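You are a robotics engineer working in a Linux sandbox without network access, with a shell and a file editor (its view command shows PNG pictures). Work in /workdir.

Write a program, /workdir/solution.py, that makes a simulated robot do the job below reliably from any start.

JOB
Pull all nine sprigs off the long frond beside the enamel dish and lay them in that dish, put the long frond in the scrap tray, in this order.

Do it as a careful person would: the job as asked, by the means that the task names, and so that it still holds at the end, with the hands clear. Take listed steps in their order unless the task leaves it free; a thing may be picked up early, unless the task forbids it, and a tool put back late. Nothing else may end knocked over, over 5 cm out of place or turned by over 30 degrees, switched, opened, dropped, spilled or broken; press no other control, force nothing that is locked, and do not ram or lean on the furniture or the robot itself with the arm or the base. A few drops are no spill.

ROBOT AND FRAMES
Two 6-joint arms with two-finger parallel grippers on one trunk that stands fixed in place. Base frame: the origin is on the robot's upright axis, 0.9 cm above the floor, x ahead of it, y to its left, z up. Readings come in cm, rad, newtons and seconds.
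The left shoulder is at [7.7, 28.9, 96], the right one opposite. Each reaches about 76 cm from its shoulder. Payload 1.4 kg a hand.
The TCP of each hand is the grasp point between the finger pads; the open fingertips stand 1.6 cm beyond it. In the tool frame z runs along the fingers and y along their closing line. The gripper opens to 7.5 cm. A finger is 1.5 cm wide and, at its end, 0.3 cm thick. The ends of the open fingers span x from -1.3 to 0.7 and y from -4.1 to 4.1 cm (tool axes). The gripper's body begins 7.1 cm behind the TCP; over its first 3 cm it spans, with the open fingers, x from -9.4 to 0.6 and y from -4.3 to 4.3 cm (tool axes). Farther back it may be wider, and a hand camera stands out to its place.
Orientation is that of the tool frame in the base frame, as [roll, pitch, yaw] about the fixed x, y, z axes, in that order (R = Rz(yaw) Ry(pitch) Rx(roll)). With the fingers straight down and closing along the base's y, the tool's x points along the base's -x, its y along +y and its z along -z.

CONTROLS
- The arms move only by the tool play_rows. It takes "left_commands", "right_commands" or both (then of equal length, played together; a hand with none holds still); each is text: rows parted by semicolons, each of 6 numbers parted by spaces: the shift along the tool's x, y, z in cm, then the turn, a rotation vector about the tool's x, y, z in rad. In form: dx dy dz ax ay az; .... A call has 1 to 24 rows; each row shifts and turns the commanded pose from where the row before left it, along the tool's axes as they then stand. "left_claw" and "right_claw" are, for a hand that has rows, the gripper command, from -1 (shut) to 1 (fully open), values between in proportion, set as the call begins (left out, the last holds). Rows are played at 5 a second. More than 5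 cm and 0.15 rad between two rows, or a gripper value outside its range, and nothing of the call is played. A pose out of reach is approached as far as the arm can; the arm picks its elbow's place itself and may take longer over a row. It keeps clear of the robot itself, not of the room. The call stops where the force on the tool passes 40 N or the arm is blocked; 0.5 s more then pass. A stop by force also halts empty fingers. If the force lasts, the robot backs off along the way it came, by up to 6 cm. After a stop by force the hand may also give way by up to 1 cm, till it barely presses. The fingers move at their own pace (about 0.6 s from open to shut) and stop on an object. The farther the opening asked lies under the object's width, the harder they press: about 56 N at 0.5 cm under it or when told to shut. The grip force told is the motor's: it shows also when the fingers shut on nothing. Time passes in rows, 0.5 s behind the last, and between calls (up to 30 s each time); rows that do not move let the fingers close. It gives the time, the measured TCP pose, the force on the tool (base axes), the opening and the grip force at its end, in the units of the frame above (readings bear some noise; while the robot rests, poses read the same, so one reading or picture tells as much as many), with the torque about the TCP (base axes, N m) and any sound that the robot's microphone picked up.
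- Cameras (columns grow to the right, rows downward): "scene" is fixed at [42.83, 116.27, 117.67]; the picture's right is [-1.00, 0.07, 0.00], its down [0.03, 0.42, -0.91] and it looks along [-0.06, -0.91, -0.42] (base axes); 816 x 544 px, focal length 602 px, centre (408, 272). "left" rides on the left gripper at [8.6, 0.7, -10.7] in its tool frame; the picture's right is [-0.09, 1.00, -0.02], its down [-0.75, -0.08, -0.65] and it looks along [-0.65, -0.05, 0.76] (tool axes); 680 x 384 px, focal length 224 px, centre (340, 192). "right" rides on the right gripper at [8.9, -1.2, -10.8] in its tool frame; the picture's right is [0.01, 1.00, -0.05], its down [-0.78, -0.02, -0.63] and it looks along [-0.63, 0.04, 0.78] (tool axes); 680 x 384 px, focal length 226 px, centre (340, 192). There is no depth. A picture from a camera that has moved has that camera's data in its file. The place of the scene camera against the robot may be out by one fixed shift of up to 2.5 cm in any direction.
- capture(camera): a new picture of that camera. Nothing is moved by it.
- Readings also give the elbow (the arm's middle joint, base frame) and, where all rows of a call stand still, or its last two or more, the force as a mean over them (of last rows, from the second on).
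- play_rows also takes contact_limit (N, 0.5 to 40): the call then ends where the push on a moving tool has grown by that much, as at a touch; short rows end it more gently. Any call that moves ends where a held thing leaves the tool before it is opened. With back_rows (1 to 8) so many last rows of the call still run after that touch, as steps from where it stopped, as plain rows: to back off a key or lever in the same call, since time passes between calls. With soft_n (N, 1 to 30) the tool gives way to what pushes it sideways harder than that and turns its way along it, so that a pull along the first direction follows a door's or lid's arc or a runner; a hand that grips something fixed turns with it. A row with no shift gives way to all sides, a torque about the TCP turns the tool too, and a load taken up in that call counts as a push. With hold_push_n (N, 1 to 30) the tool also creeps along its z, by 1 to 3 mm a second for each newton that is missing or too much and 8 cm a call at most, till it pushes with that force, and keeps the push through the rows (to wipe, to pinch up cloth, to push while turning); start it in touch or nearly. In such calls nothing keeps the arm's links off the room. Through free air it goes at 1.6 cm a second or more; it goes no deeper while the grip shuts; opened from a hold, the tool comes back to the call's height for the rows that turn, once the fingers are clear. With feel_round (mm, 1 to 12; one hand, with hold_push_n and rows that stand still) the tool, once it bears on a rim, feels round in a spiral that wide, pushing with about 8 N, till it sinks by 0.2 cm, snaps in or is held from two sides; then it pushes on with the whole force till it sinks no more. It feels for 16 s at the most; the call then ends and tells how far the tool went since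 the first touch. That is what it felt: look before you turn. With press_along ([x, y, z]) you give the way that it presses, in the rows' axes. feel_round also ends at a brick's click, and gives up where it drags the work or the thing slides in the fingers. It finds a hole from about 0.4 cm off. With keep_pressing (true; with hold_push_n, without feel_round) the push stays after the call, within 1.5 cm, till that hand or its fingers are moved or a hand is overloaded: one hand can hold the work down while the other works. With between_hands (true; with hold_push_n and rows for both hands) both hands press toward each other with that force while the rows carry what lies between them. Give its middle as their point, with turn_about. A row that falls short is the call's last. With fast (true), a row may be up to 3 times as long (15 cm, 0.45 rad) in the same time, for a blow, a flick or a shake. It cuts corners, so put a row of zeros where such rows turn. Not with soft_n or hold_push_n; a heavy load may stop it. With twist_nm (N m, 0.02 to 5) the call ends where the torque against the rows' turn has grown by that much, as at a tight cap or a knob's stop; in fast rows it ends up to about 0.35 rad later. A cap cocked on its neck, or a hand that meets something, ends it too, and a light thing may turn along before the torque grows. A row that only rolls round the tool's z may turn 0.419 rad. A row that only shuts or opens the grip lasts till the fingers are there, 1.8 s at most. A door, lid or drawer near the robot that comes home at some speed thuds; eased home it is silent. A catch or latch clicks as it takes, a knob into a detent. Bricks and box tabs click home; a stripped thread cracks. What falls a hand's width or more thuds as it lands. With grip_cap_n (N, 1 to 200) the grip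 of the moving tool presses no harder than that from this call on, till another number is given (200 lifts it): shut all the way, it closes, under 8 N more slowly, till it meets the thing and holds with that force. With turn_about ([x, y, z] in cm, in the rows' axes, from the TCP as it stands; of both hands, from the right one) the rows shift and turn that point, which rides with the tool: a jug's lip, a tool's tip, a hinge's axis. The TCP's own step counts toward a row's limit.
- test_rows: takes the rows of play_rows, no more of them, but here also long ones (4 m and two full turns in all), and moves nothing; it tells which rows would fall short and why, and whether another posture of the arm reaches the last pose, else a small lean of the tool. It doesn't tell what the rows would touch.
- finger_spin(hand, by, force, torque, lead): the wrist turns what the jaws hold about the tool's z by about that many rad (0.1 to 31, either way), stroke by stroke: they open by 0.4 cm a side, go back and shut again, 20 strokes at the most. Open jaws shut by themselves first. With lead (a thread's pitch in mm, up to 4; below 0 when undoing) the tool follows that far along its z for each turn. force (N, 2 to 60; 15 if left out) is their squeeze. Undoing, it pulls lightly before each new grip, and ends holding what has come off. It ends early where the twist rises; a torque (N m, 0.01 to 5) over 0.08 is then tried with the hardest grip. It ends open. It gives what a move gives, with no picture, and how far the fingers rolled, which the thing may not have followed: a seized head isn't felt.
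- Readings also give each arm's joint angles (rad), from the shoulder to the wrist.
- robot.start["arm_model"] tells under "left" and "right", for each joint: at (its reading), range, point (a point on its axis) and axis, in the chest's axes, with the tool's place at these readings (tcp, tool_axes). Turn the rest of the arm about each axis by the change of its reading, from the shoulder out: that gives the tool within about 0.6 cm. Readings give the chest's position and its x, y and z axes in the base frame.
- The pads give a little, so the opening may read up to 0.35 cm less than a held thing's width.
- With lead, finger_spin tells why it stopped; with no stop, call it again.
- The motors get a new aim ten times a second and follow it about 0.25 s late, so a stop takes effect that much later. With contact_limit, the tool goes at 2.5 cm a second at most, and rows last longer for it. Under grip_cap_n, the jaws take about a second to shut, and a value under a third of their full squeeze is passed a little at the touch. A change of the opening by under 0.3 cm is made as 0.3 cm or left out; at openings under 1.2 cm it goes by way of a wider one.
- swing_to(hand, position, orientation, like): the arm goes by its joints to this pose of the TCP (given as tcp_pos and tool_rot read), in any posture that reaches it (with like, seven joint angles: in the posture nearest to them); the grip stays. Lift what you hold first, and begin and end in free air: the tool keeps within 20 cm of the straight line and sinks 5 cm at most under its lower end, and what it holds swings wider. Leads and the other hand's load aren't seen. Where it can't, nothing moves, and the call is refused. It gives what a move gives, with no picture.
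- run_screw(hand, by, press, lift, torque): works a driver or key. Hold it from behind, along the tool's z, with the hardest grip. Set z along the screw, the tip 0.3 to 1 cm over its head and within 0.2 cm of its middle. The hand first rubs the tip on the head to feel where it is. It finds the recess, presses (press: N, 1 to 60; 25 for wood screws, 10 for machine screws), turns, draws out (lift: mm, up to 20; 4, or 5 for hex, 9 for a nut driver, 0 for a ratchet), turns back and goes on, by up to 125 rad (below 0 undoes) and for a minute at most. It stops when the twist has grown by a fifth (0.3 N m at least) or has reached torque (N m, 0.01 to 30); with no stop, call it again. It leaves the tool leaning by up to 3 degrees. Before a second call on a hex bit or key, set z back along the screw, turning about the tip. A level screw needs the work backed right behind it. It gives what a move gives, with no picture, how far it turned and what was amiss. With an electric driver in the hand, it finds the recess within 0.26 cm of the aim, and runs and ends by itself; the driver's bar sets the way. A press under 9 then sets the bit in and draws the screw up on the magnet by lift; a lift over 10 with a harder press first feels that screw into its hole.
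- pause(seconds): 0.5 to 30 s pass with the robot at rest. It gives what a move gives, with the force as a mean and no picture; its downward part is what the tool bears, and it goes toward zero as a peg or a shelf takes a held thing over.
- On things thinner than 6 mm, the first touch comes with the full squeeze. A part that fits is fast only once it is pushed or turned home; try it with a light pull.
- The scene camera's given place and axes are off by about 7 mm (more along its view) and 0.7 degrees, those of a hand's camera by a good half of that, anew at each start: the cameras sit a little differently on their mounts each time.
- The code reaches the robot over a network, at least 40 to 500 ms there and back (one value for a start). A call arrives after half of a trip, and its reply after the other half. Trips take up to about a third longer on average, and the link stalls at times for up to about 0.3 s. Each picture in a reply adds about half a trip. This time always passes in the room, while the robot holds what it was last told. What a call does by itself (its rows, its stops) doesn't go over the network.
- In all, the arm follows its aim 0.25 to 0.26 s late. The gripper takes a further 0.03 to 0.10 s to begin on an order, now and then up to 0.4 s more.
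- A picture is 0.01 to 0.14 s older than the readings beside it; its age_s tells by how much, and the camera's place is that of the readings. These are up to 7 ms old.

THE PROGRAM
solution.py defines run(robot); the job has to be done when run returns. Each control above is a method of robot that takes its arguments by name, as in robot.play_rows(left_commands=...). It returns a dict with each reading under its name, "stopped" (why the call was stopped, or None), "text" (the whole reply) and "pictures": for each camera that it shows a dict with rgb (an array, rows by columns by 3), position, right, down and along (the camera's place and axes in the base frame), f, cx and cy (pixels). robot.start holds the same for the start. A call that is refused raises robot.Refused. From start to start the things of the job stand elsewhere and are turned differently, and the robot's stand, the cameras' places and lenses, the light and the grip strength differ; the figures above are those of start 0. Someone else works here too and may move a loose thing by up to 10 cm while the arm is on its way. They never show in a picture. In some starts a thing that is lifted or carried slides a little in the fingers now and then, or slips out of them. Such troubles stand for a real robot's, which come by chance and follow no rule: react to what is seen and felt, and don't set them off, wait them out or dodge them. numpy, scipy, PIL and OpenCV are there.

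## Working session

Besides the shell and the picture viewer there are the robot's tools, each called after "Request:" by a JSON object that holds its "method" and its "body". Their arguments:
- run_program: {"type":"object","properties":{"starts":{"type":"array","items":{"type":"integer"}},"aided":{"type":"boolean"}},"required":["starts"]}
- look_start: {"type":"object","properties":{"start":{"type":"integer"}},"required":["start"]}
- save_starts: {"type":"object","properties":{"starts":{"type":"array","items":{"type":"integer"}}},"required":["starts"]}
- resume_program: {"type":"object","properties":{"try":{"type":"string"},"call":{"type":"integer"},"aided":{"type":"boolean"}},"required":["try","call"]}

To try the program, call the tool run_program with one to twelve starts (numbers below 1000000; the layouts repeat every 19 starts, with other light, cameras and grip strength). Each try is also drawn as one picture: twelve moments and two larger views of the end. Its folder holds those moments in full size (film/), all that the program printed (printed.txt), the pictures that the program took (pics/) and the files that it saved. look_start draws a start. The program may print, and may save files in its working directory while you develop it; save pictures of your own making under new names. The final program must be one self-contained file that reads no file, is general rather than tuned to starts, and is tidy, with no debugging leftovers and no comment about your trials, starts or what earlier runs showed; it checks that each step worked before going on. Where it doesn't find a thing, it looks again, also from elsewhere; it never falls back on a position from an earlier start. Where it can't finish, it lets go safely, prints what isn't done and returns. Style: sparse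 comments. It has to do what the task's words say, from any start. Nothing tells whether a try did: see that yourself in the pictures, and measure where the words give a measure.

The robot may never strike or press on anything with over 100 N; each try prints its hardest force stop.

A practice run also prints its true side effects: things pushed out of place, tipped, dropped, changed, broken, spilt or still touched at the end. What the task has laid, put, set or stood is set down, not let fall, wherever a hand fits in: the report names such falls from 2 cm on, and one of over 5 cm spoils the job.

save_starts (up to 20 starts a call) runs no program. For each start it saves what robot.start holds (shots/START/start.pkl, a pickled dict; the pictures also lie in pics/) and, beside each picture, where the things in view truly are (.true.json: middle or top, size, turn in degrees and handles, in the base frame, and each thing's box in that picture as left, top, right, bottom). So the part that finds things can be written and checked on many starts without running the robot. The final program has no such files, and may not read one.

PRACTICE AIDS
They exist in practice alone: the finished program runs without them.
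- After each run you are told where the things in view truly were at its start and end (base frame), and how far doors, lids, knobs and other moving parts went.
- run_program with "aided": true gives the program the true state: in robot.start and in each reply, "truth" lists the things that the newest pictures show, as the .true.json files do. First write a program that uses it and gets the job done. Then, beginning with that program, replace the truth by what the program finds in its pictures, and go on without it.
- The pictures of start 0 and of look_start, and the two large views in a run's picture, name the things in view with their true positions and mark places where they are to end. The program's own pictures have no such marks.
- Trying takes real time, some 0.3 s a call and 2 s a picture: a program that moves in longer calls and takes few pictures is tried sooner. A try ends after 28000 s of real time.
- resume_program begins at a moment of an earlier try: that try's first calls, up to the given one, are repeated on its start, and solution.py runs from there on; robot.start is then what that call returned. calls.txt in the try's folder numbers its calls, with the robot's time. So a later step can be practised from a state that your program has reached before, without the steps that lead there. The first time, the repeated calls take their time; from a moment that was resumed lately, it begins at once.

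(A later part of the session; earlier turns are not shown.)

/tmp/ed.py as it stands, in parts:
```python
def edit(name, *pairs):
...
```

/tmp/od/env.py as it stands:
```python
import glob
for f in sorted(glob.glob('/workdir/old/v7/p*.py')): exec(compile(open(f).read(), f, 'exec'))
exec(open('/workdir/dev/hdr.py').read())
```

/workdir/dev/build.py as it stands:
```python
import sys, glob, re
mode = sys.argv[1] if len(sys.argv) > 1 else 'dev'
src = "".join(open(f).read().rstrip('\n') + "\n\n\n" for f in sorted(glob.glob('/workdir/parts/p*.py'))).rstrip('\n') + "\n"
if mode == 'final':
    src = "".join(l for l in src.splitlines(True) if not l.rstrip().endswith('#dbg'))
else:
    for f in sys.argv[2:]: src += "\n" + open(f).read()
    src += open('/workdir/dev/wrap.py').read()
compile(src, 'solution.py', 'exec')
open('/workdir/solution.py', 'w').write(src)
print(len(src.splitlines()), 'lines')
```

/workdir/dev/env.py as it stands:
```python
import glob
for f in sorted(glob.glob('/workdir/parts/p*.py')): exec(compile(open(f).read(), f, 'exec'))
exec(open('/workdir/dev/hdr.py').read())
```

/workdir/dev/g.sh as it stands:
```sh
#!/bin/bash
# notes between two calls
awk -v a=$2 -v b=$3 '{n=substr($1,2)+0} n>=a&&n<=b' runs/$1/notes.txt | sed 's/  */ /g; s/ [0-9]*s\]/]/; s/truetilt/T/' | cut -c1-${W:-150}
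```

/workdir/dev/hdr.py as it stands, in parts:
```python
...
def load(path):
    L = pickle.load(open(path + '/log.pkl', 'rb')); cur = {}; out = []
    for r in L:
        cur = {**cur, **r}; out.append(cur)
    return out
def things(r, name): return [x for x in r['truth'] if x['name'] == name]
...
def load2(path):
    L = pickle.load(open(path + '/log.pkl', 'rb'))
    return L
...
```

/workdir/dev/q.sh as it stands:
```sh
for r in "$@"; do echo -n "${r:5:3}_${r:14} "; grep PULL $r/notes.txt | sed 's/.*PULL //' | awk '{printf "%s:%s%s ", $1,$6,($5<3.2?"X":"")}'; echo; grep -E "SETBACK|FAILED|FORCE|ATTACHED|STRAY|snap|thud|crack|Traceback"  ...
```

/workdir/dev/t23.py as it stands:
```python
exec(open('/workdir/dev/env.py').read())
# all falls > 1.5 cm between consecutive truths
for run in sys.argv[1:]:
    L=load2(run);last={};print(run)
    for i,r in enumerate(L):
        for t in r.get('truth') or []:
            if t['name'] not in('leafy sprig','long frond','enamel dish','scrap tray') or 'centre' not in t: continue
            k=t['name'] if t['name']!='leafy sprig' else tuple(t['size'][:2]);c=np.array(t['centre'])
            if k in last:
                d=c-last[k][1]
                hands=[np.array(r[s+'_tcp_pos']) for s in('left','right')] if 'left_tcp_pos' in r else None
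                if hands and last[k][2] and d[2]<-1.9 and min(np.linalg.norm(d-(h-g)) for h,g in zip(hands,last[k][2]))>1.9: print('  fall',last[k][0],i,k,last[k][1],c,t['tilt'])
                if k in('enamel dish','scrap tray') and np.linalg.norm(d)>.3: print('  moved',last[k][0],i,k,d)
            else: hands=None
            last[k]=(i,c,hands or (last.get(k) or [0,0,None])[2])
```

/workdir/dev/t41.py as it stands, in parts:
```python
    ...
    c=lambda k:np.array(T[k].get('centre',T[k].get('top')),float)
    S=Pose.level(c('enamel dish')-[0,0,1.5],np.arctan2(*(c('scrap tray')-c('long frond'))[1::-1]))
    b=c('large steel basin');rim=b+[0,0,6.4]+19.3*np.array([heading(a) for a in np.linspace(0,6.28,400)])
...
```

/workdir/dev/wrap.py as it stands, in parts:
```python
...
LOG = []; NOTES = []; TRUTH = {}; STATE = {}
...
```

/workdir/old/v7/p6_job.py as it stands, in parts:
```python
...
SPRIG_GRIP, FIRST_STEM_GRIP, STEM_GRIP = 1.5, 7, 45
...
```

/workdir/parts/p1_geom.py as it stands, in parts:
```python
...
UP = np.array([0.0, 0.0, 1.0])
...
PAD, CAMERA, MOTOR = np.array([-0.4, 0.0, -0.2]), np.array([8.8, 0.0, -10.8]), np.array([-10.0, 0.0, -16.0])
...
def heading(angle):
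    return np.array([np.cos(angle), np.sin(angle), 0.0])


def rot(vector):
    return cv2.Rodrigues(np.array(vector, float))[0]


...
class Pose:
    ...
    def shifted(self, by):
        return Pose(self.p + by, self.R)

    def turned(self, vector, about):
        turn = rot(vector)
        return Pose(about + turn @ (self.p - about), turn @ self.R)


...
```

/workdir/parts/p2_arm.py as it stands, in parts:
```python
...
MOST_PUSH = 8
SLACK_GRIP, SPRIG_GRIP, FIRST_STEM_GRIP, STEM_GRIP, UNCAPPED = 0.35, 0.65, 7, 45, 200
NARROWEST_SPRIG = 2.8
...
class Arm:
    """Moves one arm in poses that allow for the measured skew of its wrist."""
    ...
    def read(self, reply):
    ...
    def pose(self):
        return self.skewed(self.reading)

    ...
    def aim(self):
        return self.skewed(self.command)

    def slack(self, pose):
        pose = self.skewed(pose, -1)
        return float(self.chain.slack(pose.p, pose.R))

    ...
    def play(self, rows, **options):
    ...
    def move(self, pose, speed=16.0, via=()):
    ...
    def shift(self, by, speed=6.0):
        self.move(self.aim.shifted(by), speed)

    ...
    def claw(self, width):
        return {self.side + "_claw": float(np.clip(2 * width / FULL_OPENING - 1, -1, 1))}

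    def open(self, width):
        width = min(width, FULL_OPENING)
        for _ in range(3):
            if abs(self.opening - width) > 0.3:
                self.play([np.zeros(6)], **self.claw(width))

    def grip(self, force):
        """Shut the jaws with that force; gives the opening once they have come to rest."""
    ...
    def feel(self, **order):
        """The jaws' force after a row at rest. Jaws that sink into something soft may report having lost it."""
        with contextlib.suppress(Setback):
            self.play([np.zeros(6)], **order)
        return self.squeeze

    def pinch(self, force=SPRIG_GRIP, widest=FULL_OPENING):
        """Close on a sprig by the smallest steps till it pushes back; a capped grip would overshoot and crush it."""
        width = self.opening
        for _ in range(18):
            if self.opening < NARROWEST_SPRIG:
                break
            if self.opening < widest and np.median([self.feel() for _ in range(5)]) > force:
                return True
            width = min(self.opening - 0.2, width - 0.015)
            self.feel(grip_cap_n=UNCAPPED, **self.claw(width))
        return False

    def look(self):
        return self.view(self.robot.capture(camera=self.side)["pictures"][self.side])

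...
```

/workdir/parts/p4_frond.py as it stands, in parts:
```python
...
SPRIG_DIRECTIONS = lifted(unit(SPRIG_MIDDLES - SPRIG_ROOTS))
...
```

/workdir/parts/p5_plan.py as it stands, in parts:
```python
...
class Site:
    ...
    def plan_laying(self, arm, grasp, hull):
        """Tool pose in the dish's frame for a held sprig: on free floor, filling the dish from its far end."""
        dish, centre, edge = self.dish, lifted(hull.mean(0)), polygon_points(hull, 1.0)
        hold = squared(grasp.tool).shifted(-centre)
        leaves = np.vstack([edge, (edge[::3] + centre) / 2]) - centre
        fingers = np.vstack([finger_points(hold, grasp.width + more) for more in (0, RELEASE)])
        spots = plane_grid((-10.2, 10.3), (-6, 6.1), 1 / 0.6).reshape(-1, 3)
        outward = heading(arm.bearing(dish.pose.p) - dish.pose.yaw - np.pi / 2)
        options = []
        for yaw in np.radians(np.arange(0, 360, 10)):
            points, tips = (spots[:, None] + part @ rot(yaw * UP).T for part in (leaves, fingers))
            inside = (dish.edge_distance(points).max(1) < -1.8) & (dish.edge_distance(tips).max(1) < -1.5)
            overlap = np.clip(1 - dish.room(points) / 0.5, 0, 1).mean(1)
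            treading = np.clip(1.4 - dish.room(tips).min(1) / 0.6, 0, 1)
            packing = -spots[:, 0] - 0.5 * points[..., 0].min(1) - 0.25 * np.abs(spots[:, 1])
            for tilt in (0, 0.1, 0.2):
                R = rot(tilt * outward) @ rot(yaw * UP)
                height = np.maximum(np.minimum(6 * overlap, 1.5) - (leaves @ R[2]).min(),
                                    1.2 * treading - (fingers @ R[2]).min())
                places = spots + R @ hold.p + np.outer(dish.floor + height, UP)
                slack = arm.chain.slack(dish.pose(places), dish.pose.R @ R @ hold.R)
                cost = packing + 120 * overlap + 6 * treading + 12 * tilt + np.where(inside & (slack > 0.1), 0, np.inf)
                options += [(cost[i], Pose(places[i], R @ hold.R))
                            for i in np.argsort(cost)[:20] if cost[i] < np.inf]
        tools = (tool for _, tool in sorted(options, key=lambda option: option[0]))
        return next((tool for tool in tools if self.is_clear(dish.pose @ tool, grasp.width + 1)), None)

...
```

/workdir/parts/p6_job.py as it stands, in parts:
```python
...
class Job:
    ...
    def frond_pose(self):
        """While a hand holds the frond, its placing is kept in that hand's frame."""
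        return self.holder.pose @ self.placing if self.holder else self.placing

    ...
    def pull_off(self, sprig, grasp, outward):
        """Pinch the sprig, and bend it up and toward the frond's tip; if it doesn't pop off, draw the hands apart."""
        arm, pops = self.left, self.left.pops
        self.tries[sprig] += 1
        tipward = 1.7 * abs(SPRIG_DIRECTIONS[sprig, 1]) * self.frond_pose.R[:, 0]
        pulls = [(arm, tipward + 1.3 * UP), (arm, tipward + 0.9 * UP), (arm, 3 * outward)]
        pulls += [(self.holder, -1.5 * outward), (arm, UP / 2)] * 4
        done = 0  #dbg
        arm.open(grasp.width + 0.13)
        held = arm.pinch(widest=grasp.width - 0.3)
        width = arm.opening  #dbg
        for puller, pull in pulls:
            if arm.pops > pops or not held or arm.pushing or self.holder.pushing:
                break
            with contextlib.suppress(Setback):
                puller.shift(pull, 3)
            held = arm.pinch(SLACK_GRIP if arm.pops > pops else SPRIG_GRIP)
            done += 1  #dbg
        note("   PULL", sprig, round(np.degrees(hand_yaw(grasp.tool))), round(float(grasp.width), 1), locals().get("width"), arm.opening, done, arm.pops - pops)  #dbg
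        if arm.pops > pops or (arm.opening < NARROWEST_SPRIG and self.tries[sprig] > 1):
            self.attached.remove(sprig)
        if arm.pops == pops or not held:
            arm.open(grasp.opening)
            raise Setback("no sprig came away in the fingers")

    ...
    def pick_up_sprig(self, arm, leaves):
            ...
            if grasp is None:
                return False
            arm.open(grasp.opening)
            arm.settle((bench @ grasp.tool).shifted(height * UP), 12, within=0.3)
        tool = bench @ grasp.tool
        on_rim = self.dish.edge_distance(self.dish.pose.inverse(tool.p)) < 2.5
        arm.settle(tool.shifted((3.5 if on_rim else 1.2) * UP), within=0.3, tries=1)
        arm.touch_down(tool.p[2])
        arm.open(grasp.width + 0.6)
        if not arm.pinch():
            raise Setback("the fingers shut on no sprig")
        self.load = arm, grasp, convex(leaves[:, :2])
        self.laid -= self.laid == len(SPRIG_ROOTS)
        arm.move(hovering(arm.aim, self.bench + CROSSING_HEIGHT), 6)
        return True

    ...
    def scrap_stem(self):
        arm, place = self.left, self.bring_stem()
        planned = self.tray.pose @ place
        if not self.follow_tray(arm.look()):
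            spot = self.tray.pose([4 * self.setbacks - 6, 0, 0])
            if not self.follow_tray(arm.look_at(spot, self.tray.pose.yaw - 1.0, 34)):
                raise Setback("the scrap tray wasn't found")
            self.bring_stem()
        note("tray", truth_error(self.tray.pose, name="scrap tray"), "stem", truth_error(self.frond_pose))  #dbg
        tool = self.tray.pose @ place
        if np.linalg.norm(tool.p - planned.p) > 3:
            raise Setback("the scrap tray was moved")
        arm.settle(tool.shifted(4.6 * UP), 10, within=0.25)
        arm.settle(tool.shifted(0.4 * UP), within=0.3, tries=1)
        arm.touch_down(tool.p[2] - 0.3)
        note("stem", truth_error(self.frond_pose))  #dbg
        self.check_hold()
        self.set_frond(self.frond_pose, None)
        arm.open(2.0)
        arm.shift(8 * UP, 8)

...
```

```bash
cd /workdir; cat dev/e21.py; grep -n "RESUME" -A8 dev/wrap.py | head -40; python3 - <<'E'
exec(open('/workdir/dev/env.py').read())
L=load2('runs/066_start152')
for i in range(188,199): print(i,L[i]['left_gripper_width'],L[i]['left_gripper_force'],end=' | ')
E
grep -c "held thing left" runs/06[0-6]_*/notes.txt | tr '\n' ' '
```

```text
def run(robot):
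    S=type('R', (), {'start': pickle.load(open('/workdir/shots/0/start.pkl', 'rb'))});S.start.setdefault('text','')
    l,r=Arm(S,'left'),Arm(S,'right');l.other,r.other=r,l;l.robot=r.robot=robot;l.read(robot.start)
    for i in range(20):
        l.open(6.2);n=len(LOG)
        try: l.pinch(4.7+.3*((i*7)%20)/20)
        except Setback: print('SB')
        print(*[f"{x['left_gripper_width']}/{x['left_gripper_force']}"+'S'*bool(x['stopped'])+'|'*(k%4==3) for k,x in enumerate(LOG[n:])])
26:if 'RESUME' in globals():
27-    _init = Job.__init__
28-    def init(self, robot):
29:        _init(self, type('R', (), {'start': pickle.load(open('/workdir/shots/0/start.pkl', 'rb'))})); thaw(self, robot, *RESUME)
30-    Job.__init__ = init
31-def note(*a):
32:    if a[0] == '==': SNAPS[len(LOG) - 1 + globals().get('RESUME', (0, 0))[1]] = freeze(STATE['job'])
33-    t = next((r['t'] for r in LOG[::-1] if 't' in r), 0)
34-    NOTES.append(f"[{len(LOG) - 1} {t:.0f}s] " + " ".join(str(np.round(x, 2) if isinstance(x, (float, np.floating)) else x) for x in a))
35-    if STATE.get('echo'): print(NOTES[-1])
36-def keep(r):
37-    for p in (r.get('pictures') or {}).values(): p['index'] = len(LOG)
38-    for t in r.get('truth') or []:
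39-        if 'top' in t and 'centre' not in t: t = {**t, 'centre': list(np.array(t['top']) + [0, 0, 1.35]), 'tilt': 0}
40-        TRUTH[t['name'] if t['name'] != 'leafy sprig' else tuple(t['size'][:2])] = t
188 4.7 0.1 | 189 4.41 1.1 | 190 4.12 1.2 | 191 4.12 1.6 | 192 4.12 0.8 | 193 4.12 1.2 | 194 4.12 1.5 | 195 4.12 1.4 | 196 4.1 0.1 | 197 4.1 0.0 | 198 4.1 0.0 | runs/060_start141/notes.txt:8 runs/060_start142/notes.txt:11 runs/060_start143/notes.txt:6 runs/060_start147/notes.txt:13 runs/060_start148/notes.txt:7 runs/060_start150/notes.txt:10 runs/061_start141/notes.txt:18 runs/061_start143/notes.txt:12 runs/061_start144/notes.txt:19 runs/061_start145/notes.txt:9 runs/061_start146/notes.txt:12 runs/061_start149/notes.txt:10 runs/062_start141/notes.txt:13 runs/062_start143/notes.txt:6 runs/062_start144/notes.txt:11 runs/062_start145/notes.txt:8 runs/062_start146/notes.txt:5 runs/062_start149/notes.txt:3 runs/063_start141/notes.txt:8 runs/063_start145/notes.txt:4 runs/063_start146/notes.txt:3 runs/063_start149/notes.txt:0 runs/066_start141/notes.txt:6 runs/066_start145/notes.txt:4 runs/066_start149/notes.txt:1 runs/066_start151/notes.txt:3 runs/066_start152/notes.txt:4 runs/066_start153/notes.txt:6 
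```

```bash
cd /workdir; cat > dev/e22.py <<'E'
def run(robot):
    S=type('R', (), {'start': pickle.load(open('/workdir/shots/0/start.pkl', 'rb'))});S.start.setdefault('text','')
    l,r=Arm(S,'left'),Arm(S,'right');l.other,r.other=r,l;l.robot=r.robot=robot;l.read(robot.start);r.read(robot.start);l.command,r.command=l.reading,r.reading
    l.feel();tool0=l.pose
    def tr():
        T=LOG[-1]['truth'];return min((t for t in T if t['name']=='leafy sprig'),key=lambda t:np.linalg.norm((t['centre']-l.pose.p)[:2])),next(t for t in T if t['name']=='long frond')
    s0,f0=tr();ax=heading(np.radians(f0['yaw']));Y=rot(np.radians(f0['yaw'])*UP)
    for i in range(14):
        l.shift(0.15*(ax+UP),3);f=np.median([l.feel() for _ in range(3)]);s,fr=tr()
        print(' '.join(f"{((l.pose.p-tool0.p)@Y).round(1)} s{(np.subtract(s['centre'],s0['centre'])@Y).round(1)} {s['yaw']-s0['yaw']:.0f} {s['tilt']} f{f:.1f} {l.pops}".split()))
        if l.pops: break
    l.look()
E
python3 dev/build.py dev dev/e22.py
```

```text
1971 lines
```

Request:
{"method": "resume_program", "body": {"try": "066_start152", "call": 195, "aided": true}}

```text
start 152: the program ran to its end; ended at 283 s after 38 calls; force stops 0; side effects: long frond is still touched; long sprig is still touched; picture: runs/067_start152/film.png
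truly, at the start (base frame, cm): enamel dish middle [49.6, 9.3, 75.6], turned 96.0 degrees; leafy sprig middle [61.7, -37.3, 75.0], turned 92.0 degrees; leafy sprig middle [52.8, -38.0, 75.0], turned 92.0 degrees; leafy sprig middle [61.0, -29.8, 75.0], turned 92.0 degrees; leafy sprig middle [52.7, -30.3, 75.0], turned 92.0 degrees; leafy sprig middle [60.4, -22.0, 75.0], turned 92.0 degrees; leafy sprig middle [53.3, -22.0, 75.0], turned 92.0 degrees; leafy sprig middle [60.1, -15.4, 75.0], turned 92.0 degrees; leafy sprig middle [53.6, -15.0, 75.0], turned 92.0 degrees; leafy sprig middle [56.2, -9.9, 75.0], turned 92.0 degrees; long frond middle [57.1, -30.1, 74.4], turned 92.0 degrees; scrap tray top [49.4, 56.3, 74.5], turned 103.0 degrees
truly, at the end (base frame, cm): enamel dish middle [49.6, 9.3, 75.6], turned 96.0 degrees; leafy sprig middle [54.3, -18.4, 80.0], turned 112.0 degrees; leafy sprig middle [46.2, -22.1, 79.8], turned 112.0 degrees; leafy sprig middle [51.1, -11.6, 80.1], turned 112.0 degrees; leafy sprig middle [43.5, -14.9, 80.0], turned 112.0 degrees; leafy sprig middle [47.9, -4.5, 80.3], turned 112.0 degrees; leafy sprig middle [41.2, -6.9, 80.2], turned 112.0 degrees; leafy sprig middle [45.1, 2.0, 80.6], turned 118.0 degrees; leafy sprig middle [43.8, 19.0, 75.4], turned 149.0 degrees; long frond middle [47.5, -13.2, 79.4], turned 112.0 degrees; large steel basin middle [90.9, -9.8, 81.5], turned 106.0 degrees; steel bowl middle [79.6, 25.7, 80.7], turned 81.0 degrees
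[ 0. -0. 0.] s[0. 0. 0.] 0 1 f1.4 0
[ 0. -0. 0.] s[0. 0. 0.] 0 1 f1.6 0
[ 0.2 -0. 0.1] s[0.1 0.1 0.1] 0 1 f1.7 0
[ 0.2 -0. 0.2] s[0.1 0.1 0.2] 0 1 f1.8 0
[ 0.3 -0. 0.3] s[0.2 0. 0.3] 0 1 f1.8 0
[ 0.4 -0. 0.4] s[0.2 0. 0.4] 0 1 f1.6 0
[ 0.5 -0. 0.6] s[0.4 0.1 0.6] 0 2 f1.7 0
[ 0.6 -0. 0.7] s[0.4 0. 0.7] 0 2 f1.7 0
[ 1. -0.1 0.9] s[0.9 0.1 0.7] 6 7 f0.7 1
```

```bash
cd /workdir; python3 - <<'E'
s=open('dev/e22.py').read()
s=s.replace("for i in range(14):\n        l.shift(0.15*(ax+UP),3);","for a,u,t in MOVES:\n        with contextlib.suppress(Setback): l.move(l.aim.turned(t*UP,l.aim(PAD)).shifted(a*ax+u*UP),3)\n        ").replace("    l.look()\n","")
open('dev/e22.py','w').write(s)
E
echo "MOVES=[(1.3,1.3,.2),(1.3,.9,.1)]" > /tmp/x.py; python3 dev/build.py dev dev/e22.py /tmp/x.py
```

```text
1973 lines
```

Request:
{"method": "resume_program", "body": {"try": "066_start152", "call": 195, "aided": true}}

```text
start 152: the program ran to its end; ended at 259 s after 9 calls; force stops 0; side effects: long frond is still touched; long sprig is still touched; picture: runs/068_start152/film.png
truly, at the start (base frame, cm): enamel dish middle [49.6, 9.3, 75.6], turned 96.0 degrees; leafy sprig middle [61.7, -37.3, 75.0], turned 92.0 degrees; leafy sprig middle [52.8, -38.0, 75.0], turned 92.0 degrees; leafy sprig middle [61.0, -29.8, 75.0], turned 92.0 degrees; leafy sprig middle [52.7, -30.3, 75.0], turned 92.0 degrees; leafy sprig middle [60.4, -22.0, 75.0], turned 92.0 degrees; leafy sprig middle [53.3, -22.0, 75.0], turned 92.0 degrees; leafy sprig middle [60.1, -15.4, 75.0], turned 92.0 degrees; leafy sprig middle [53.6, -15.0, 75.0], turned 92.0 degrees; leafy sprig middle [56.2, -9.9, 75.0], turned 92.0 degrees; long frond middle [57.1, -30.1, 74.4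], turned 92.0 degrees; scrap tray top [49.4, 56.3, 74.5], turned 103.0 degrees
truly, at the end (base frame, cm): enamel dish middle [49.6, 9.3, 75.6], turned 96.0 degrees; leafy sprig middle [54.3, -18.3, 80.0], turned 112.0 degrees; leafy sprig middle [46.2, -22.0, 79.8], turned 112.0 degrees; leafy sprig middle [51.0, -11.5, 80.1], turned 112.0 degrees; leafy sprig middle [43.5, -14.8, 80.0], turned 112.0 degrees; leafy sprig middle [47.8, -4.4, 80.3], turned 112.0 degrees; leafy sprig middle [41.2, -6.8, 80.2], turned 112.0 degrees; leafy sprig middle [44.1, 3.7, 81.7], turned 122.0 degrees; leafy sprig middle [43.8, 19.0, 75.4], turned 149.0 degrees; long frond middle [47.5, -13.1, 79.5], turned 112.0 degrees; large steel basin middle [90.9, -9.8, 81.5], turned 106.0 degrees; steel bowl middle [79.6, 25.7, 80.7], turned 81.0 degrees
[0.7 0.2 0.8] s[0.7 0.1 0.8] 0 2 f2.2 0
[2.8 0.3 1.7] s[2.8 0.4 1.8] 10 3 f1.5 1
```

```bash
cd /workdir; cat > /tmp/e.py <<'E'
exec(open('/workdir/dev/ed.py').read())
edit('p2', """            if self.opening < widest and np.median([self.feel() for _ in range(5)]) > force:
                return True
            width = min(self.opening - 0.2, width - 0.015)
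            self.feel(grip_cap_n=UNCAPPED, **self.claw(width))
        return False
""", """            if self.opening < widest:
                self.squeeze = np.median([self.feel() for _ in range(5)])
                if self.squeeze > force:
                    return True
            width = min(self.opening - 0.2, width - 0.015)
            self.feel(grip_cap_n=UNCAPPED, **self.claw(width))
        return False

    def take_sprig(self, opening):
        \"\"\"Pinch from that opening. A loose hold is taken anew with the steps shifted, as one more could be too hard.\"\"\"
        pops = self.pops
        for _ in range(2):
            self.open(opening)
            held = self.pinch(SPRIG_GRIP, opening - 0.43)
            if not held or self.pops > pops or self.squeeze > SURE_GRIP:
                break
            opening = self.opening + 0.22 + 0.21 * self.squeeze
        return held
""", """                self.play([np.zeros(6)], **self.claw(width))

    def grip""", """                self.feel(**self.claw(width))

    def grip""", "SLACK_GRIP, SPRIG_GRIP, FIRST_STEM_GRIP, STEM_GRIP, UNCAPPED = 0.35, 0.65, 7, 45, 200", "SLACK_GRIP, SPRIG_GRIP, SURE_GRIP = 0.35, 0.65, 1.25\nFIRST_STEM_GRIP, STEM_GRIP, UNCAPPED = 7, 45, 200",
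"def pinch(self, force=SPRIG_GRIP, widest", "def pinch(self, force, widest")
edit('p6', ("        tipward = 1.7 * abs(", "            held = arm.pinch(SLACK_GRIP if"), """        tipward, twist = 1.7 * abs(SPRIG_DIRECTIONS[sprig, 1]) * self.frond_pose.R[:, 0], -0.19 * SPRIG_DIRECTIONS[sprig, 1]
        pulls = [(arm, tipward + 1.3 * UP, twist), (arm, tipward + 0.9 * UP, twist), (arm, 3 * outward, 0)]
        pulls += [(self.holder, -1.5 * outward, 0), (arm, UP / 2, 0)] * 4
        done = 0  #dbg
        held = arm.take_sprig(grasp.width + 0.13)
        width = arm.opening  #dbg
        for puller, pull, turn in pulls:
            if arm.pops > pops or not held or arm.pushing or self.holder.pushing:
                break
            straight = puller.aim.shifted(pull)
            turned = straight.turned(turn * UP, straight(PAD))
            with contextlib.suppress(Setback):
                puller.move(turned if puller.slack(turned) > 0.02 else straight, 3)
""", """        arm.open(grasp.width + 0.6)
        if not arm.pinch():""", """        if not arm.take_sprig(grasp.width + 0.6):""")
E
python3 /tmp/e.py; sed -n '/def pull_off/,/def lay/p' parts/p6_job.py; cat dev/ed.py
```

```text
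    def pull_off(self, sprig, grasp, outward):
        """Pinch the sprig, and bend it up and toward the frond's tip; if it doesn't pop off, draw the hands apart."""
        arm, pops = self.left, self.left.pops
        self.tries[sprig] += 1
        tipward, twist = 1.7 * abs(SPRIG_DIRECTIONS[sprig, 1]) * self.frond_pose.R[:, 0], -0.19 * SPRIG_DIRECTIONS[sprig, 1]
        pulls = [(arm, tipward + 1.3 * UP, twist), (arm, tipward + 0.9 * UP, twist), (arm, 3 * outward, 0)]
        pulls += [(self.holder, -1.5 * outward, 0), (arm, UP / 2, 0)] * 4
        done = 0  #dbg
        held = arm.take_sprig(grasp.width + 0.13)
        width = arm.opening  #dbg
        for puller, pull, turn in pulls:
            if arm.pops > pops or not held or arm.pushing or self.holder.pushing:
                break
            straight = puller.aim.shifted(pull)
            turned = straight.turned(turn * UP, straight(PAD))
            with contextlib.suppress(Setback):
                puller.move(turned if puller.slack(turned) > 0.02 else straight, 3)
            held = arm.pinch(SLACK_GRIP if arm.pops > pops else SPRIG_GRIP)
            done += 1  #dbg
        note("   PULL", sprig, round(np.degrees(hand_yaw(grasp.tool))), round(float(grasp.width), 1), locals().get("width"), arm.opening, done, arm.pops - pops)  #dbg
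        if arm.pops > pops or (arm.opening < NARROWEST_SPRIG and self.tries[sprig] > 1):
            self.attached.remove(sprig)
        if arm.pops == pops or not held:
            arm.open(grasp.opening)
            raise Setback("no sprig came away in the fingers")

    def lay(self):
def edit(name, *pairs):
    import glob
    p=glob.glob(f'/workdir/parts/{name}*')[0] if '/' not in name else name; s=open(p).read()
    for a,b in zip(pairs[::2],pairs[1::2]):
        if isinstance(a,tuple):
            i=s.index(a[0]); j=s.index(a[1],i); s=s[:i]+b+s[j:]
        else:
            assert s.count(a)==1,(s.count(a),a); s=s.replace(a,b)
    open(p,'w').write(s)
```

```bash
cd /workdir; cat > dev/t79.py <<'E'
exec(open('/workdir/dev/env.py').read())
for run in sys.argv[1:]:
    L=load2(run);N=open(run+'/notes.txt').read().splitlines()
    cs=[int(l.split()[0][1:]) for l in N if '== take_stem_over' in l or '== scrap_stem' in l]
    if len(cs)<2: continue
    m=[l for l in N if 'MEET left []' in l][-1];w=[int(l.split()[0][1:]) for l in N if 'width' in l][-1]
    o=[];last=None
    for i in range(w-3,len(L)):
        t=L[i].get('truth') and things(L[i],'long frond')
        if t and 'left_tcp_pos' in L[i]:
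            k=(t[0]['tilt'],round(t[0]['centre'][2]-things(L[0],'long frond')[0]['centre'][2]),round(L[i]['left_gripper_width'],1))
            if last is None or abs(k[0]-last[0])>2 or abs(k[2]-last[2])>.2 or abs(k[1]-last[1])>2: o.append(f"{i-w}:t{k[0]}z{k[1]}w{k[2]}");last=k
    print(run[5:8]+'_'+run[14:],' '.join(m.split('tips')[1].split())[:-10],*o)
E
python3 dev/t79.py runs/066_* runs/063_start141; python3 dev/t23.py runs/066_start152 runs/063_start141 | cut -c1-250
```

```text
066_141 [19.5 -0.18 -0.6 ] 178.26 [-0.29 0.2 ] -3:t2z6w2.4 -1:t2z6w0.6 3:t8z6w0.4 7:t2z6w0.4 9:t19z6w0.4 13:t19z2w0.4 18:t0z0w2.0
066_145 [16.5 -0.18 -0.6 ] 178.26 [-0.29 0.2 ] -3:t3z5w2.4 -1:t2z5w0.6 3:t9z5w0.5 6:t1z6w0.5 8:t12z6w0.4 12:t12z2w0.4 19:t0z0w2.0
066_149 [16.5 0. -0.59] -180.0 [-0.3 0. ] -3:t1z6w2.5 -1:t2z6w0.5 8:t16z6w0.4 12:t17z2w0.4 17:t0z0w2.0
066_151 [16.5 -0.18 -0.6 ] 178.26 [-0.29 0.2 ] -3:t3z6w2.5 -1:t3z6w0.6 3:t11z6w0.4 7:t1z8w0.4 9:t17z8w0.4 12:t18z3w0.4 18:t0z0w2.0
066_152 [16.5 -0.38 -0.61] 176.49 [-0.27 0.39] -3:t2z7w2.4 -1:t2z6w0.6 3:t17z7w0.4 6:t5z7w0.4 8:t22z7w0.4 12:t22z3w0.4 17:t90z0w2.0
066_153 [16.5 -0.38 -0.61] 176.49 [-0.27 0.39] -3:t1z5w2.4 -1:t1z5w0.6 8:t19z6w0.6 9:t3z6w0.5 10:t19z6w0.4 14:t19z1w0.4 20:t0z0w2.0
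063_141 [16.5 -0.38 -0.61] 176.49 [-0.27 0.39] -3:t2z6w2.4 -1:t2z6w0.6 3:t16z6w0.4 5:t19z6w0.4 6:t4z7w0.4 8:t20z7w0.4 13:t21z3w0.4 19:t0z0w2.0
runs/066_start152
  fall 60 61 (6.6, 4.5) [46.5  1.2 82.9] [46.3  1.5 80.9] 2
  fall 195 196 (4.4, 6.5) [45.5  1.2 79.9] [45.   0.9 75.4] 0
  moved 331 332 enamel dish [ 0.  -0.4  0. ]
  moved 432 433 enamel dish [-0.2 -0.3  0. ]
  fall 462 463 (5.6, 7.2) [48.7  2.1 80.7] [48.8  2.5 76.3] 30
  fall 591 592 (6.1, 8.1) [52.   1.6 80.5] [52.2  2.8 77.7] 21
  fall 658 659 long frond [48.9 55.3 76.9] [49.4 55.4 74.8] 90
runs/063_start141
  fall 57 58 (6.6, 4.5) [47.7  1.1 83.3] [47.9  1.5 81. ] 1
  fall 216 217 (4.4, 6.5) [47.3 12.2 81.9] [46.5 11.7 76.2] 0
  moved 658 659 enamel dish [-0.3  0.1  0. ]
  fall 700 701 long frond [42.5 57.6 77.7] [43.3 57.5 75.6] 0
```

```bash
cd /workdir; W=150 bash dev/g.sh 066_start152 280 336 | grep -v sight; W=150 bash dev/g.sh 066_start152 395 436 | grep -v sight; for r in runs/06[236]_*; do python3 dev/t23.py $r | grep "moved.*dish" | sed "s|^|${r:5:3}_${r:14}|"; done
```

```text
[282] == pluck
[284] plan 4 1.58
[284] MEET left [4] cost 0.93 at [-4.5 -0. 3.35] 107.88 tips [24.62 -3.21 -1.25] -75.0 [-0.25 0. ] w 5.32 7.39
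[289] line_up 3.6 [-0.87 0.25 -0.02] [-0.2 1.8 0.5]
[294] line_up 0.0 [-0.17 -0.03 0.1 ] [ 0.4 -0.4 -0.4]
[309] HEARD play_rows heard: pop
[314] PULL 4 -75 5.3 4.82 4.82 2 1
[316] == lay
[321] LAY [ 4.16 -3.54 0.57] 3.5 -0.97
[331] release [ 0.17 -0. -0.01] 4.82
[335] == pluck
[396] line_up 3.6 [0.11 0.32 0.16] [ 0.3 1.1 -0.1]
[400] line_up 0.0 [-0.01 -0.13 -0.04] [ 0.6 -0.2 -0.1]
[409] HEARD play_rows heard: pop
[414] PULL 3 -110 4.9 4.43 4.43 1 1
[416] == lay
[421] LAY [0.65 4.02 0.57] -31.76 -0.97
[432] release [ 0.14 -0.03 0.04] 4.43
[436] == pluck
062_149  moved 527 528 enamel dish [0.5 0.4 0. ]
062_149  moved 581 582 enamel dish [0.5 0.3 0. ]
063_141  moved 658 659 enamel dish [-0.3  0.1  0. ]
066_152  moved 331 332 enamel dish [ 0.  -0.4  0. ]
066_152  moved 432 433 enamel dish [-0.2 -0.3  0. ]
```

```bash
cd /workdir; cat > /tmp/e.py <<'E'
exec(open('/workdir/dev/ed.py').read())
edit('p5', "1.2 * treading - (fingers", "0.2 + treading - (fingers")
edit('p6', """        arm.open(2.0)
        arm.shift(8 * UP, 8)""", """        arm.open(arm.opening + 0.45)
        arm.open(2.0)
        arm.shift(8 * UP, 8)""")
E
python3 /tmp/e.py; python3 dev/build.py dev; python3 dev/mock.py none 16 3 2>&1 | tail -5 | cut -c1-300
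```

```text
1973 lines
  File "/workdir/parts/p3_vessel.py", line 136, in take_stock
    leaf, light = (view.sample(view.unhidden(image), self.pose(self.grid)) for image in (view.leaf, view.light))
                                                                                                    ^^^^^^^^^^
AttributeError: 'MView' object has no attribute 'light'
```

Request:
{"method": "run_program", "body": {"starts": [141,145,149,151,152,154], "aided": true}}

```text
start 141: the program ran to its end; ended at 900 s after 658 calls; force stops 0; side effects: long sprig was dropped, not set down; picture: runs/069_start141/film.png
truly, at the start (base frame, cm): enamel dish middle [45.7, 20.7, 76.4], turned 96.0 degrees; leafy sprig middle [57.8, -27.8, 75.8], turned 103.0 degrees; leafy sprig middle [49.2, -30.3, 75.8], turned 103.0 degrees; leafy sprig middle [55.6, -20.6, 75.8], turned 103.0 degrees; leafy sprig middle [47.6, -22.8, 75.8], turned 103.0 degrees; leafy sprig middle [53.5, -13.1, 75.8], turned 103.0 degrees; leafy sprig middle [46.6, -14.5, 75.8], turned 103.0 degrees; leafy sprig middle [51.9, -6.7, 75.8], turned 103.0 degrees; leafy sprig middle [45.5, -7.6, 75.8], turned 103.0 degrees; leafy sprig middle [47.1, -2.0, 75.8], turned 103.0 degrees; long frond middle [51.8, -21.7, 75.2], turned 103.0 degrees; scrap tray top [41.8, 57.6, 75.3], turned 81.0 degrees
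truly, at the end (base frame, cm): enamel dish middle [45.7, 20.7, 76.4], turned 96.0 degrees; leafy sprig middle [50.7, 12.9, 77.4], turned -167.0 degrees; leafy sprig middle [41.2, 14.6, 76.2], turned 61.0 degrees; leafy sprig middle [50.5, 18.1, 76.2], turned 175.0 degrees; leafy sprig middle [39.9, 23.7, 76.2], turned 47.0 degrees; leafy sprig middle [49.4, 24.5, 76.2], turned -178.0 degrees; leafy sprig middle [47.8, 30.2, 76.2], turned 119.0 degrees; leafy sprig middle [44.7, 20.6, 76.2], turned 142.0 degrees; leafy sprig middle [47.2, 11.6, 76.2], turned 94.0 degrees; leafy sprig middle [40.2, 30.3, 76.2], turned 158.0 degrees; long frond middle [43.1, 57.7, 75.6], turned -98.0 degrees; scrap tray top [41.6, 57.7, 75.3], turned 81.0 degrees; scrap tray middle [41.6, 57.7, 76.7], turned 81.0 degrees; moringa sprig middle [61.4, 66.8, 76.3], turned 94.0 degrees; moringa sprig middle [62.3, 68.9, 77.4], turned 94.0 degrees; moringa sprig middle [66.5, 64.7, 77.7], turned 94.0 degrees

start 145: the program ran to its end; ended at 834 s after 657 calls; force stops 0; side effects: none; picture: runs/069_start145/film.png
truly, at the start (base frame, cm): enamel dish middle [50.2, 8.8, 76.6], turned 90.0 degrees; leafy sprig middle [59.7, -36.3, 76.1], turned 109.0 degrees; leafy sprig middle [51.4, -39.6, 76.1], turned 109.0 degrees; leafy sprig middle [56.8, -29.3, 76.1], turned 109.0 degrees; leafy sprig middle [49.1, -32.3, 76.1], turned 109.0 degrees; leafy sprig middle [54.0, -22.1, 76.1], turned 109.0 degrees; leafy sprig middle [47.2, -24.2, 76.1], turned 109.0 degrees; leafy sprig middle [51.7, -15.9, 76.1], turned 109.0 degrees; leafy sprig middle [45.4, -17.4, 76.1], turned 109.0 degrees; leafy sprig middle [46.4, -11.7, 76.1], turned 109.0 degrees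; long frond middle [53.2, -30.8, 75.4], turned 109.0 degrees; scrap tray top [54.3, 44.5, 75.5], turned 98.0 degrees
truly, at the end (base frame, cm): enamel dish middle [50.2, 8.8, 76.6], turned 90.0 degrees; leafy sprig middle [47.4, 18.0, 78.3], turned -90.0 degrees; leafy sprig middle [54.0, 3.0, 76.5], turned 77.0 degrees; leafy sprig middle [47.0, 6.8, 76.5], turned 98.0 degrees; leafy sprig middle [54.9, 10.1, 76.5], turned -6.0 degrees; leafy sprig middle [45.9, 12.3, 76.6], turned 82.0 degrees; leafy sprig middle [47.3, -0.5, 76.5], turned 82.0 degrees; leafy sprig middle [51.8, 13.7, 76.7], turned 56.0 degrees; leafy sprig middle [54.6, 17.8, 76.5], turned 10.0 degrees; leafy sprig middle [46.6, 18.3, 76.5], turned 154.0 degrees; long frond middle [54.5, 44.6, 75.8], turned -81.0 degrees; scrap tray top [53.9, 44.5, 75.5], turned 97.0 degrees; scrap tray middle [53.9, 44.5, 76.9], turned 97.0 degrees; moringa sprig middle [65.7, 58.7, 76.5], turned 95.0 degrees; moringa sprig middle [66.5, 60.9, 77.6], turned 95.0 degrees; moringa sprig middle [70.7, 56.7, 78.0], turned 95.0 degrees

start 149: the program ran to its end; ended at 1256 s after 961 calls; force stops 0; side effects: none; picture: runs/069_start149/film.png
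truly, at the start (base frame, cm): enamel dish middle [42.7, 22.9, 75.5], turned 84.0 degrees; leafy sprig middle [49.9, -26.5, 74.9], turned 91.0 degrees; leafy sprig middle [41.0, -27.1, 74.9], turned 91.0 degrees; leafy sprig middle [49.3, -18.9, 74.9], turned 91.0 degrees; leafy sprig middle [41.1, -19.4, 74.9], turned 91.0 degrees; leafy sprig middle [48.8, -11.2, 74.9], turned 91.0 degrees; leafy sprig middle [41.7, -11.1, 74.9], turned 91.0 degrees; leafy sprig middle [48.6, -4.6, 74.9], turned 91.0 degrees; leafy sprig middle [42.1, -4.1, 74.9], turned 91.0 degrees; leafy sprig middle [44.8, 1.0, 74.9], turned 91.0 degrees; long frond middle [45.4, -19.2, 74.3], turned 91.0 degrees; scrap tray top [36.5, 60.6, 74.4], turned 109.0 degrees
truly, at the end (base frame, cm): enamel dish middle [42.7, 23.1, 75.5], turned 84.0 degrees; leafy sprig middle [47.3, 6.3, 74.9], turned 64.0 degrees; leafy sprig middle [39.6, 16.7, 75.5], turned -15.0 degrees; leafy sprig middle [46.9, 18.6, 75.3], turned 104.0 degrees; leafy sprig middle [37.9, 22.3, 75.5], turned 67.0 degrees; leafy sprig middle [44.0, 24.0, 75.3], turned 159.0 degrees; leafy sprig middle [47.8, 27.9, 75.5], turned 34.0 degrees; leafy sprig middle [38.9, 28.0, 75.3], turned 103.0 degrees; leafy sprig middle [44.4, 32.4, 75.3], turned 75.0 degrees; leafy sprig middle [38.9, 33.4, 75.3], turned 134.0 degrees; long frond middle [37.9, 61.0, 74.7], turned -69.0 degrees; scrap tray top [36.3, 60.6, 74.4], turned 109.0 degrees; scrap tray middle [36.3, 60.6, 75.8], turned 109.0 degrees; moringa sprig middle [56.5, 71.0, 75.3], turned 96.0 degrees; moringa sprig middle [61.6, 69.1, 76.8], turned 96.0 degrees; moringa sprig middle [57.2, 79.4, 75.3], turned 96.0 degrees
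Not done: a sprig outside the dish couldn't be picked up.

start 151: the program ran to its end; ended at 909 s after 724 calls; force stops 0; side effects: none; picture: runs/069_start151/film.png
truly, at the start (base frame, cm): enamel dish middle [51.9, 10.5, 76.0], turned 87.0 degrees; leafy sprig middle [56.7, -36.0, 75.4], turned 119.0 degrees; leafy sprig middle [49.1, -40.7, 75.4], turned 119.0 degrees; leafy sprig middle [52.7, -29.6, 75.4], turned 119.0 degrees; leafy sprig middle [45.6, -33.8, 75.4], turned 119.0 degrees; leafy sprig middle [48.7, -23.0, 75.4], turned 119.0 degrees; leafy sprig middle [42.4, -26.1, 75.4], turned 119.0 degrees; leafy sprig middle [45.5, -17.2, 75.4], turned 119.0 degrees; leafy sprig middle [39.5, -19.8, 75.4], turned 119.0 degrees; leafy sprig middle [39.5, -14.0, 75.4], turned 119.0 degrees; long frond middle [49.4, -31.7, 74.8], turned 119.0 degrees; scrap tray top [50.0, 46.2, 74.9], turned 88.0 degrees
truly, at the end (base frame, cm): enamel dish middle [51.9, 10.5, 76.0], turned 87.0 degrees; leafy sprig middle [48.6, 8.7, 76.1], turned 23.0 degrees; leafy sprig middle [48.8, -1.4, 77.1], turned 88.0 degrees; leafy sprig middle [56.1, 7.8, 75.8], turned 89.0 degrees; leafy sprig middle [55.8, 13.8, 75.8], turned 130.0 degrees; leafy sprig middle [47.1, 14.6, 75.8], turned 152.0 degrees; leafy sprig middle [48.5, 3.5, 75.8], turned 105.0 degrees; leafy sprig middle [51.8, 17.4, 75.8], turned 151.0 degrees; leafy sprig middle [56.3, 20.3, 75.8], turned 122.0 degrees; leafy sprig middle [47.7, 20.7, 75.8], turned 137.0 degrees; long frond middle [50.3, 46.4, 75.2], turned -91.0 degrees; scrap tray top [49.8, 46.3, 74.9], turned 88.0 degrees; scrap tray middle [49.8, 46.3, 76.3], turned 88.0 degrees; moringa sprig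 middle [74.9, 53.0, 75.9], turned 84.0 degrees; moringa sprig middle [76.1, 55.0, 77.0], turned 84.0 degrees; moringa sprig middle [79.5, 50.1, 77.3], turned 84.0 degrees

start 152: the program ran to its end; ended at 949 s after 761 calls; force stops 0; side effects: none; picture: runs/069_start152/film.png
truly, at the start (base frame, cm): enamel dish middle [49.6, 9.3, 75.6], turned 96.0 degrees; leafy sprig middle [61.7, -37.3, 75.0], turned 92.0 degrees; leafy sprig middle [52.8, -38.0, 75.0], turned 92.0 degrees; leafy sprig middle [61.0, -29.8, 75.0], turned 92.0 degrees; leafy sprig middle [52.7, -30.3, 75.0], turned 92.0 degrees; leafy sprig middle [60.4, -22.0, 75.0], turned 92.0 degrees; leafy sprig middle [53.3, -22.0, 75.0], turned 92.0 degrees; leafy sprig middle [60.1, -15.4, 75.0], turned 92.0 degrees; leafy sprig middle [53.6, -15.0, 75.0], turned 92.0 degrees; leafy sprig middle [56.2, -9.9, 75.0], turned 92.0 degrees; long frond middle [57.1, -30.1, 74.4], turned 92.0 degrees; scrap tray top [49.4, 56.3, 74.5], turned 103.0 degrees
truly, at the end (base frame, cm): enamel dish middle [49.6, 9.3, 75.6], turned 96.0 degrees; leafy sprig middle [52.2, 18.7, 77.3], turned -145.0 degrees; leafy sprig middle [51.4, 1.1, 75.4], turned 73.0 degrees; leafy sprig middle [53.2, 6.8, 75.4], turned 92.0 degrees; leafy sprig middle [44.4, 9.5, 75.4], turned 54.0 degrees; leafy sprig middle [53.0, 12.6, 75.4], turned 77.0 degrees; leafy sprig middle [48.1, 15.3, 75.6], turned 43.0 degrees; leafy sprig middle [52.4, 19.1, 75.4], turned 68.0 degrees; leafy sprig middle [45.4, 0.0, 75.4], turned 69.0 degrees; leafy sprig middle [44.0, 18.9, 75.4], turned 159.0 degrees; long frond middle [49.8, 56.3, 74.8], turned 104.0 degrees; scrap tray top [49.4, 56.2, 74.5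], turned 103.0 degrees; scrap tray middle [49.4, 56.2, 75.9], turned 103.0 degrees; moringa sprig middle [65.4, 60.5, 75.5], turned 96.0 degrees; moringa sprig middle [66.1, 62.7, 76.6], turned 96.0 degrees; moringa sprig middle [68.2, 65.5, 77.2], turned 96.0 degrees

start 154: the program ran to its end; ended at 1062 s after 797 calls; force stops 0; side effects: none; picture: runs/069_start154/film.png
truly, at the start (base frame, cm): enamel dish middle [38.2, 12.9, 77.4], turned 91.0 degrees; leafy sprig middle [49.4, -37.1, 76.8], turned 98.0 degrees; leafy sprig middle [40.6, -38.8, 76.8], turned 98.0 degrees; leafy sprig middle [47.9, -29.7, 76.8], turned 98.0 degrees; leafy sprig middle [39.7, -31.2, 76.8], turned 98.0 degrees; leafy sprig middle [46.4, -22.1, 76.8], turned 98.0 degrees; leafy sprig middle [39.4, -22.8, 76.8], turned 98.0 degrees; leafy sprig middle [45.4, -15.5, 76.8], turned 98.0 degrees; leafy sprig middle [38.9, -15.9, 76.8], turned 98.0 degrees; leafy sprig middle [41.0, -10.5, 76.8], turned 98.0 degrees; long frond middle [44.0, -30.5, 76.2], turned 98.0 degrees; scrap tray top [38.7, 52.2, 76.3], turned 102.0 degrees
truly, at the end (base frame, cm): enamel dish middle [38.2, 12.9, 77.4], turned 91.0 degrees; leafy sprig middle [33.3, 12.8, 79.0], turned -51.0 degrees; leafy sprig middle [41.8, 11.1, 77.2], turned 99.0 degrees; leafy sprig middle [41.6, 16.1, 77.2], turned 88.0 degrees; leafy sprig middle [38.1, 7.5, 78.0], turned 84.0 degrees; leafy sprig middle [32.1, 6.4, 77.2], turned 105.0 degrees; leafy sprig middle [33.7, 17.6, 77.2], turned 95.0 degrees; leafy sprig middle [38.4, 20.9, 77.2], turned 151.0 degrees; leafy sprig middle [43.6, 22.1, 77.2], turned 17.0 degrees; leafy sprig middle [32.5, 23.3, 77.2], turned 130.0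 degrees; long frond middle [38.6, 51.9, 76.6], turned 103.0 degrees; scrap tray top [37.9, 52.2, 76.3], turned 102.0 degrees; scrap tray middle [37.9, 52.2, 77.6], turned 102.0 degrees; moringa sprig middle [54.0, 60.2, 77.2], turned 92.0 degrees; moringa sprig middle [54.9, 62.3, 78.3], turned 92.0 degrees; moringa sprig middle [59.0, 58.0, 78.7], turned 92.0 degrees
```

```bash
cd /workdir; N=6 bash dev/q.sh runs/069_*; python3 dev/t73.py runs/069_* | grep -E "^s6|f0\.[0-5]"; for r in runs/069_*; do python3 dev/t23.py $r | sed "s|^|${r:14}|" | grep fall | sed 's/  */ /g'; done
```

```text
069_141 8:3 7:0X 6:3X 5:2 4:1 3:1 2:1 1:1 0:1 
[129] HEARD play_rows heard: pop, thud
[162] SETBACK no sprig came away in the fingers
[208] HEARD play_rows heard: pop, thud
[239] SETBACK no sprig came away in the fingers
069_145 8:3 7:2 6:2 5:2X 4:2 3:1 2:1 1:1 0:1 
[298] SETBACK no sprig came away in the fingers
069_149 8:2 7:1 6:2 5:2 4:1 3:1 2:1 1:1 0:1 
[611] SETBACK a sprig slipped out of the hand
[619] STRAY left [-19.48 -3.18 0.9 ] 294 1434
[623] STRAY left [-19.77 -3.26 0.9 ] 291 1830
[625] STRAY left [-19.78 -3.21 0.9 ] 286 1884
[655] HEARD play_rows heard: thud
[701] SETBACK a sprig slipped out of the hand
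069_151 8:3 7:2 6:2 5:2X 4:1 3:2 2:2 1:0X 0:1 
[316] SETBACK no sprig came away in the fingers
[605] SETBACK no sprig came away in the fingers
[624] SETBACK the frond isn't where it was expected
069_152 8:3 7:0X 6:2 5:2 4:2 3:1 2:1 1:1 0:1 
[146] HEARD play_rows heard: pop, thud
[185] SETBACK no sprig came away in the fingers
069_154 8:1 7:2 6:1 5:1 4:1X 3:1X 2:1 1:1 0:1 
[327] HEARD play_rows heard: thud
[368] SETBACK no sprig came away in the fingers
[395] HEARD play_rows heard: thud
[437] SETBACK no sprig came away in the fingers
[675] SETBACK the frond isn't where it was expected
[680] SETBACK the frond isn't where it was expected
s0  105 069_149 f0.9 | POP y6 t3 f0.2
s3 -100 069_154 f2.0 | POP y-1 t19 f0.1
s4  -75 069_145 f0.1 | y0 t1 f0.8 | y0 t2 f1.1 | POP y10 t5 f0.8
s4  111 069_154 f2.5 | POP y3 t4 f0.5
s5 -109 069_145 f2.3 | y-1 t2 f1.6 | POP y-11 t0 f0.1
s5 -109 069_151 f2.5 | y-1 t2 f1.6 | POP y2 t0 f0.2
s5 -110 069_149 f1.4 | y0 t1 f0.9 | POP y-7 t2 f0.5
s5 -110 069_154 f0.9 | POP y-5 t3 f0.5
s6  -65 069_141 f1.2 | y0 t1 f1.5 | y0 t2 f1.6 | POP y37 t0 f0.1
s6  -65 069_145 f1.5 | y0 t2 f1.6 | POP y9 t6 f0.9
s6  -65 069_149 f2.0 | y0 t1 f2.3 | POP y14 t4 f2.3
s6  -65 069_152 f1.2 | y1 t2 f1.9 | POP y9 t5 f1.1
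s6  110 069_154 f1.6 | POP y7 t2 f1.6
s6  115 069_151 f1.5 | y1 t2 f1.8 | POP y12 t4 f1.6
s7 -115 069_154 f0.9 | y0 t2 f0.8 | POP y-9 t4 f0.3
141 fall 128 129 (5.6, 5.4) [47.1 11.7 81. ] [47.3 11.6 76.2] 0
141 fall 207 208 (4.4, 6.5) [45.2 19.5 82.5] [44.4 20.7 76.2] 0
141 fall 287 288 (5.4, 6.6) [53.3 4.6 82.4] [52.6 -9.5 80.5] 1
141 fall 612 613 (6.1, 8.1) [50.4 12.5 79.5] [50.7 12.9 77.4] 31
145 fall 67 68 (6.6, 4.5) [46.5 3. 83.2] [46.8 3. 81.3] 1
145 fall 266 267 (5.7, 6.4) [46.4 0.5 80.9] [47.3 -0.5 76.5] 0
145 fall 359 360 (5.4, 6.6) [45.9 12.3 78.5] [45.9 12.4 76.6] 4
145 fall 451 452 (5.1, 8.1) [54.9 10.1 78.8] [54.9 10.1 76.5] 0
145 fall 497 498 (5.6, 7.2) [46.9 6.7 78.8] [47. 6.8 76.5] 0
149 fall 333 334 (5.4, 6.6) [43.9 23.8 77.6] [43.9 23.8 75.3] 0
149 fall 431 432 (5.6, 7.2) [46.7 18.5 77.7] [46.9 18.6 75.3] 0
149 fall 580 581 (6.1, 8.1) [44. 3.5 80.5] [43.9 3.5 74.9] 0
149 fall 654 655 (6.1, 8.1) [44. 3.7 78.3] [43.4 5.8 74.9] 0
149 fall 954 955 long frond [36.9 60.6 76.9] [38. 61. 74.7] 0
151 fall 57 58 (5.6, 5.4) [ 48.4 -14.3 82.9] [ 48.4 -14.6 80.9] 1
151 fall 57 58 (6.6, 4.5) [51.1 -9.2 83.3] [51.3 -9.5 81. ] 1
151 fall 63 64 (6.6, 4.5) [47.2 3.6 83. ] [47.7 3.8 80.9] 1
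151 fall 284 285 (5.7, 6.4) [47.5 4.1 80.9] [48.6 3.9 75.8] 0
151 fall 371 372 (5.4, 6.6) [47.1 14.6 78.1] [47.1 14.6 75.8] 0
151 fall 543 544 (5.6, 7.2) [56.1 7.7 77.8] [56.1 7.8 75.8] 0
151 fall 565 566 (5.5, 8.4) [48.7 -1.2 81. ] [48.8 -1.2 77.1] 41
152 fall 73 74 (6.6, 4.5) [46.5 1.3 83.1] [46.2 1.6 80.7] 2
152 fall 145 146 (5.6, 5.4) [46.1 0.5 80.5] [45.4 0. 75.4] 0
152 fall 375 376 (5.4, 6.6) [53. 12.6 77.7] [53. 12.6 75.4] 0
152 fall 534 535 (5.6, 7.2) [53.3 6.7 77.9] [53.2 6.8 75.4] 0
154 fall 326 327 (5.4, 6.6) [33.4 5.3 82.4] [33. 5.4 77.2] 0
154 fall 394 395 (5.1, 8.1) [37.6 6.9 82.3] [38.4 7. 78.1] 19
154 fall 543 544 (5.6, 7.2) [41.6 16. 79.2] [41.6 16.1 77.2] 0
154 fall 601 602 (5.5, 8.4) [41.8 10.7 79.2] [41.7 10.6 77.2] 0
154 fall 744 745 long frond [39. 49.2 80. ] [39.5 49.3 78.1] 6
```

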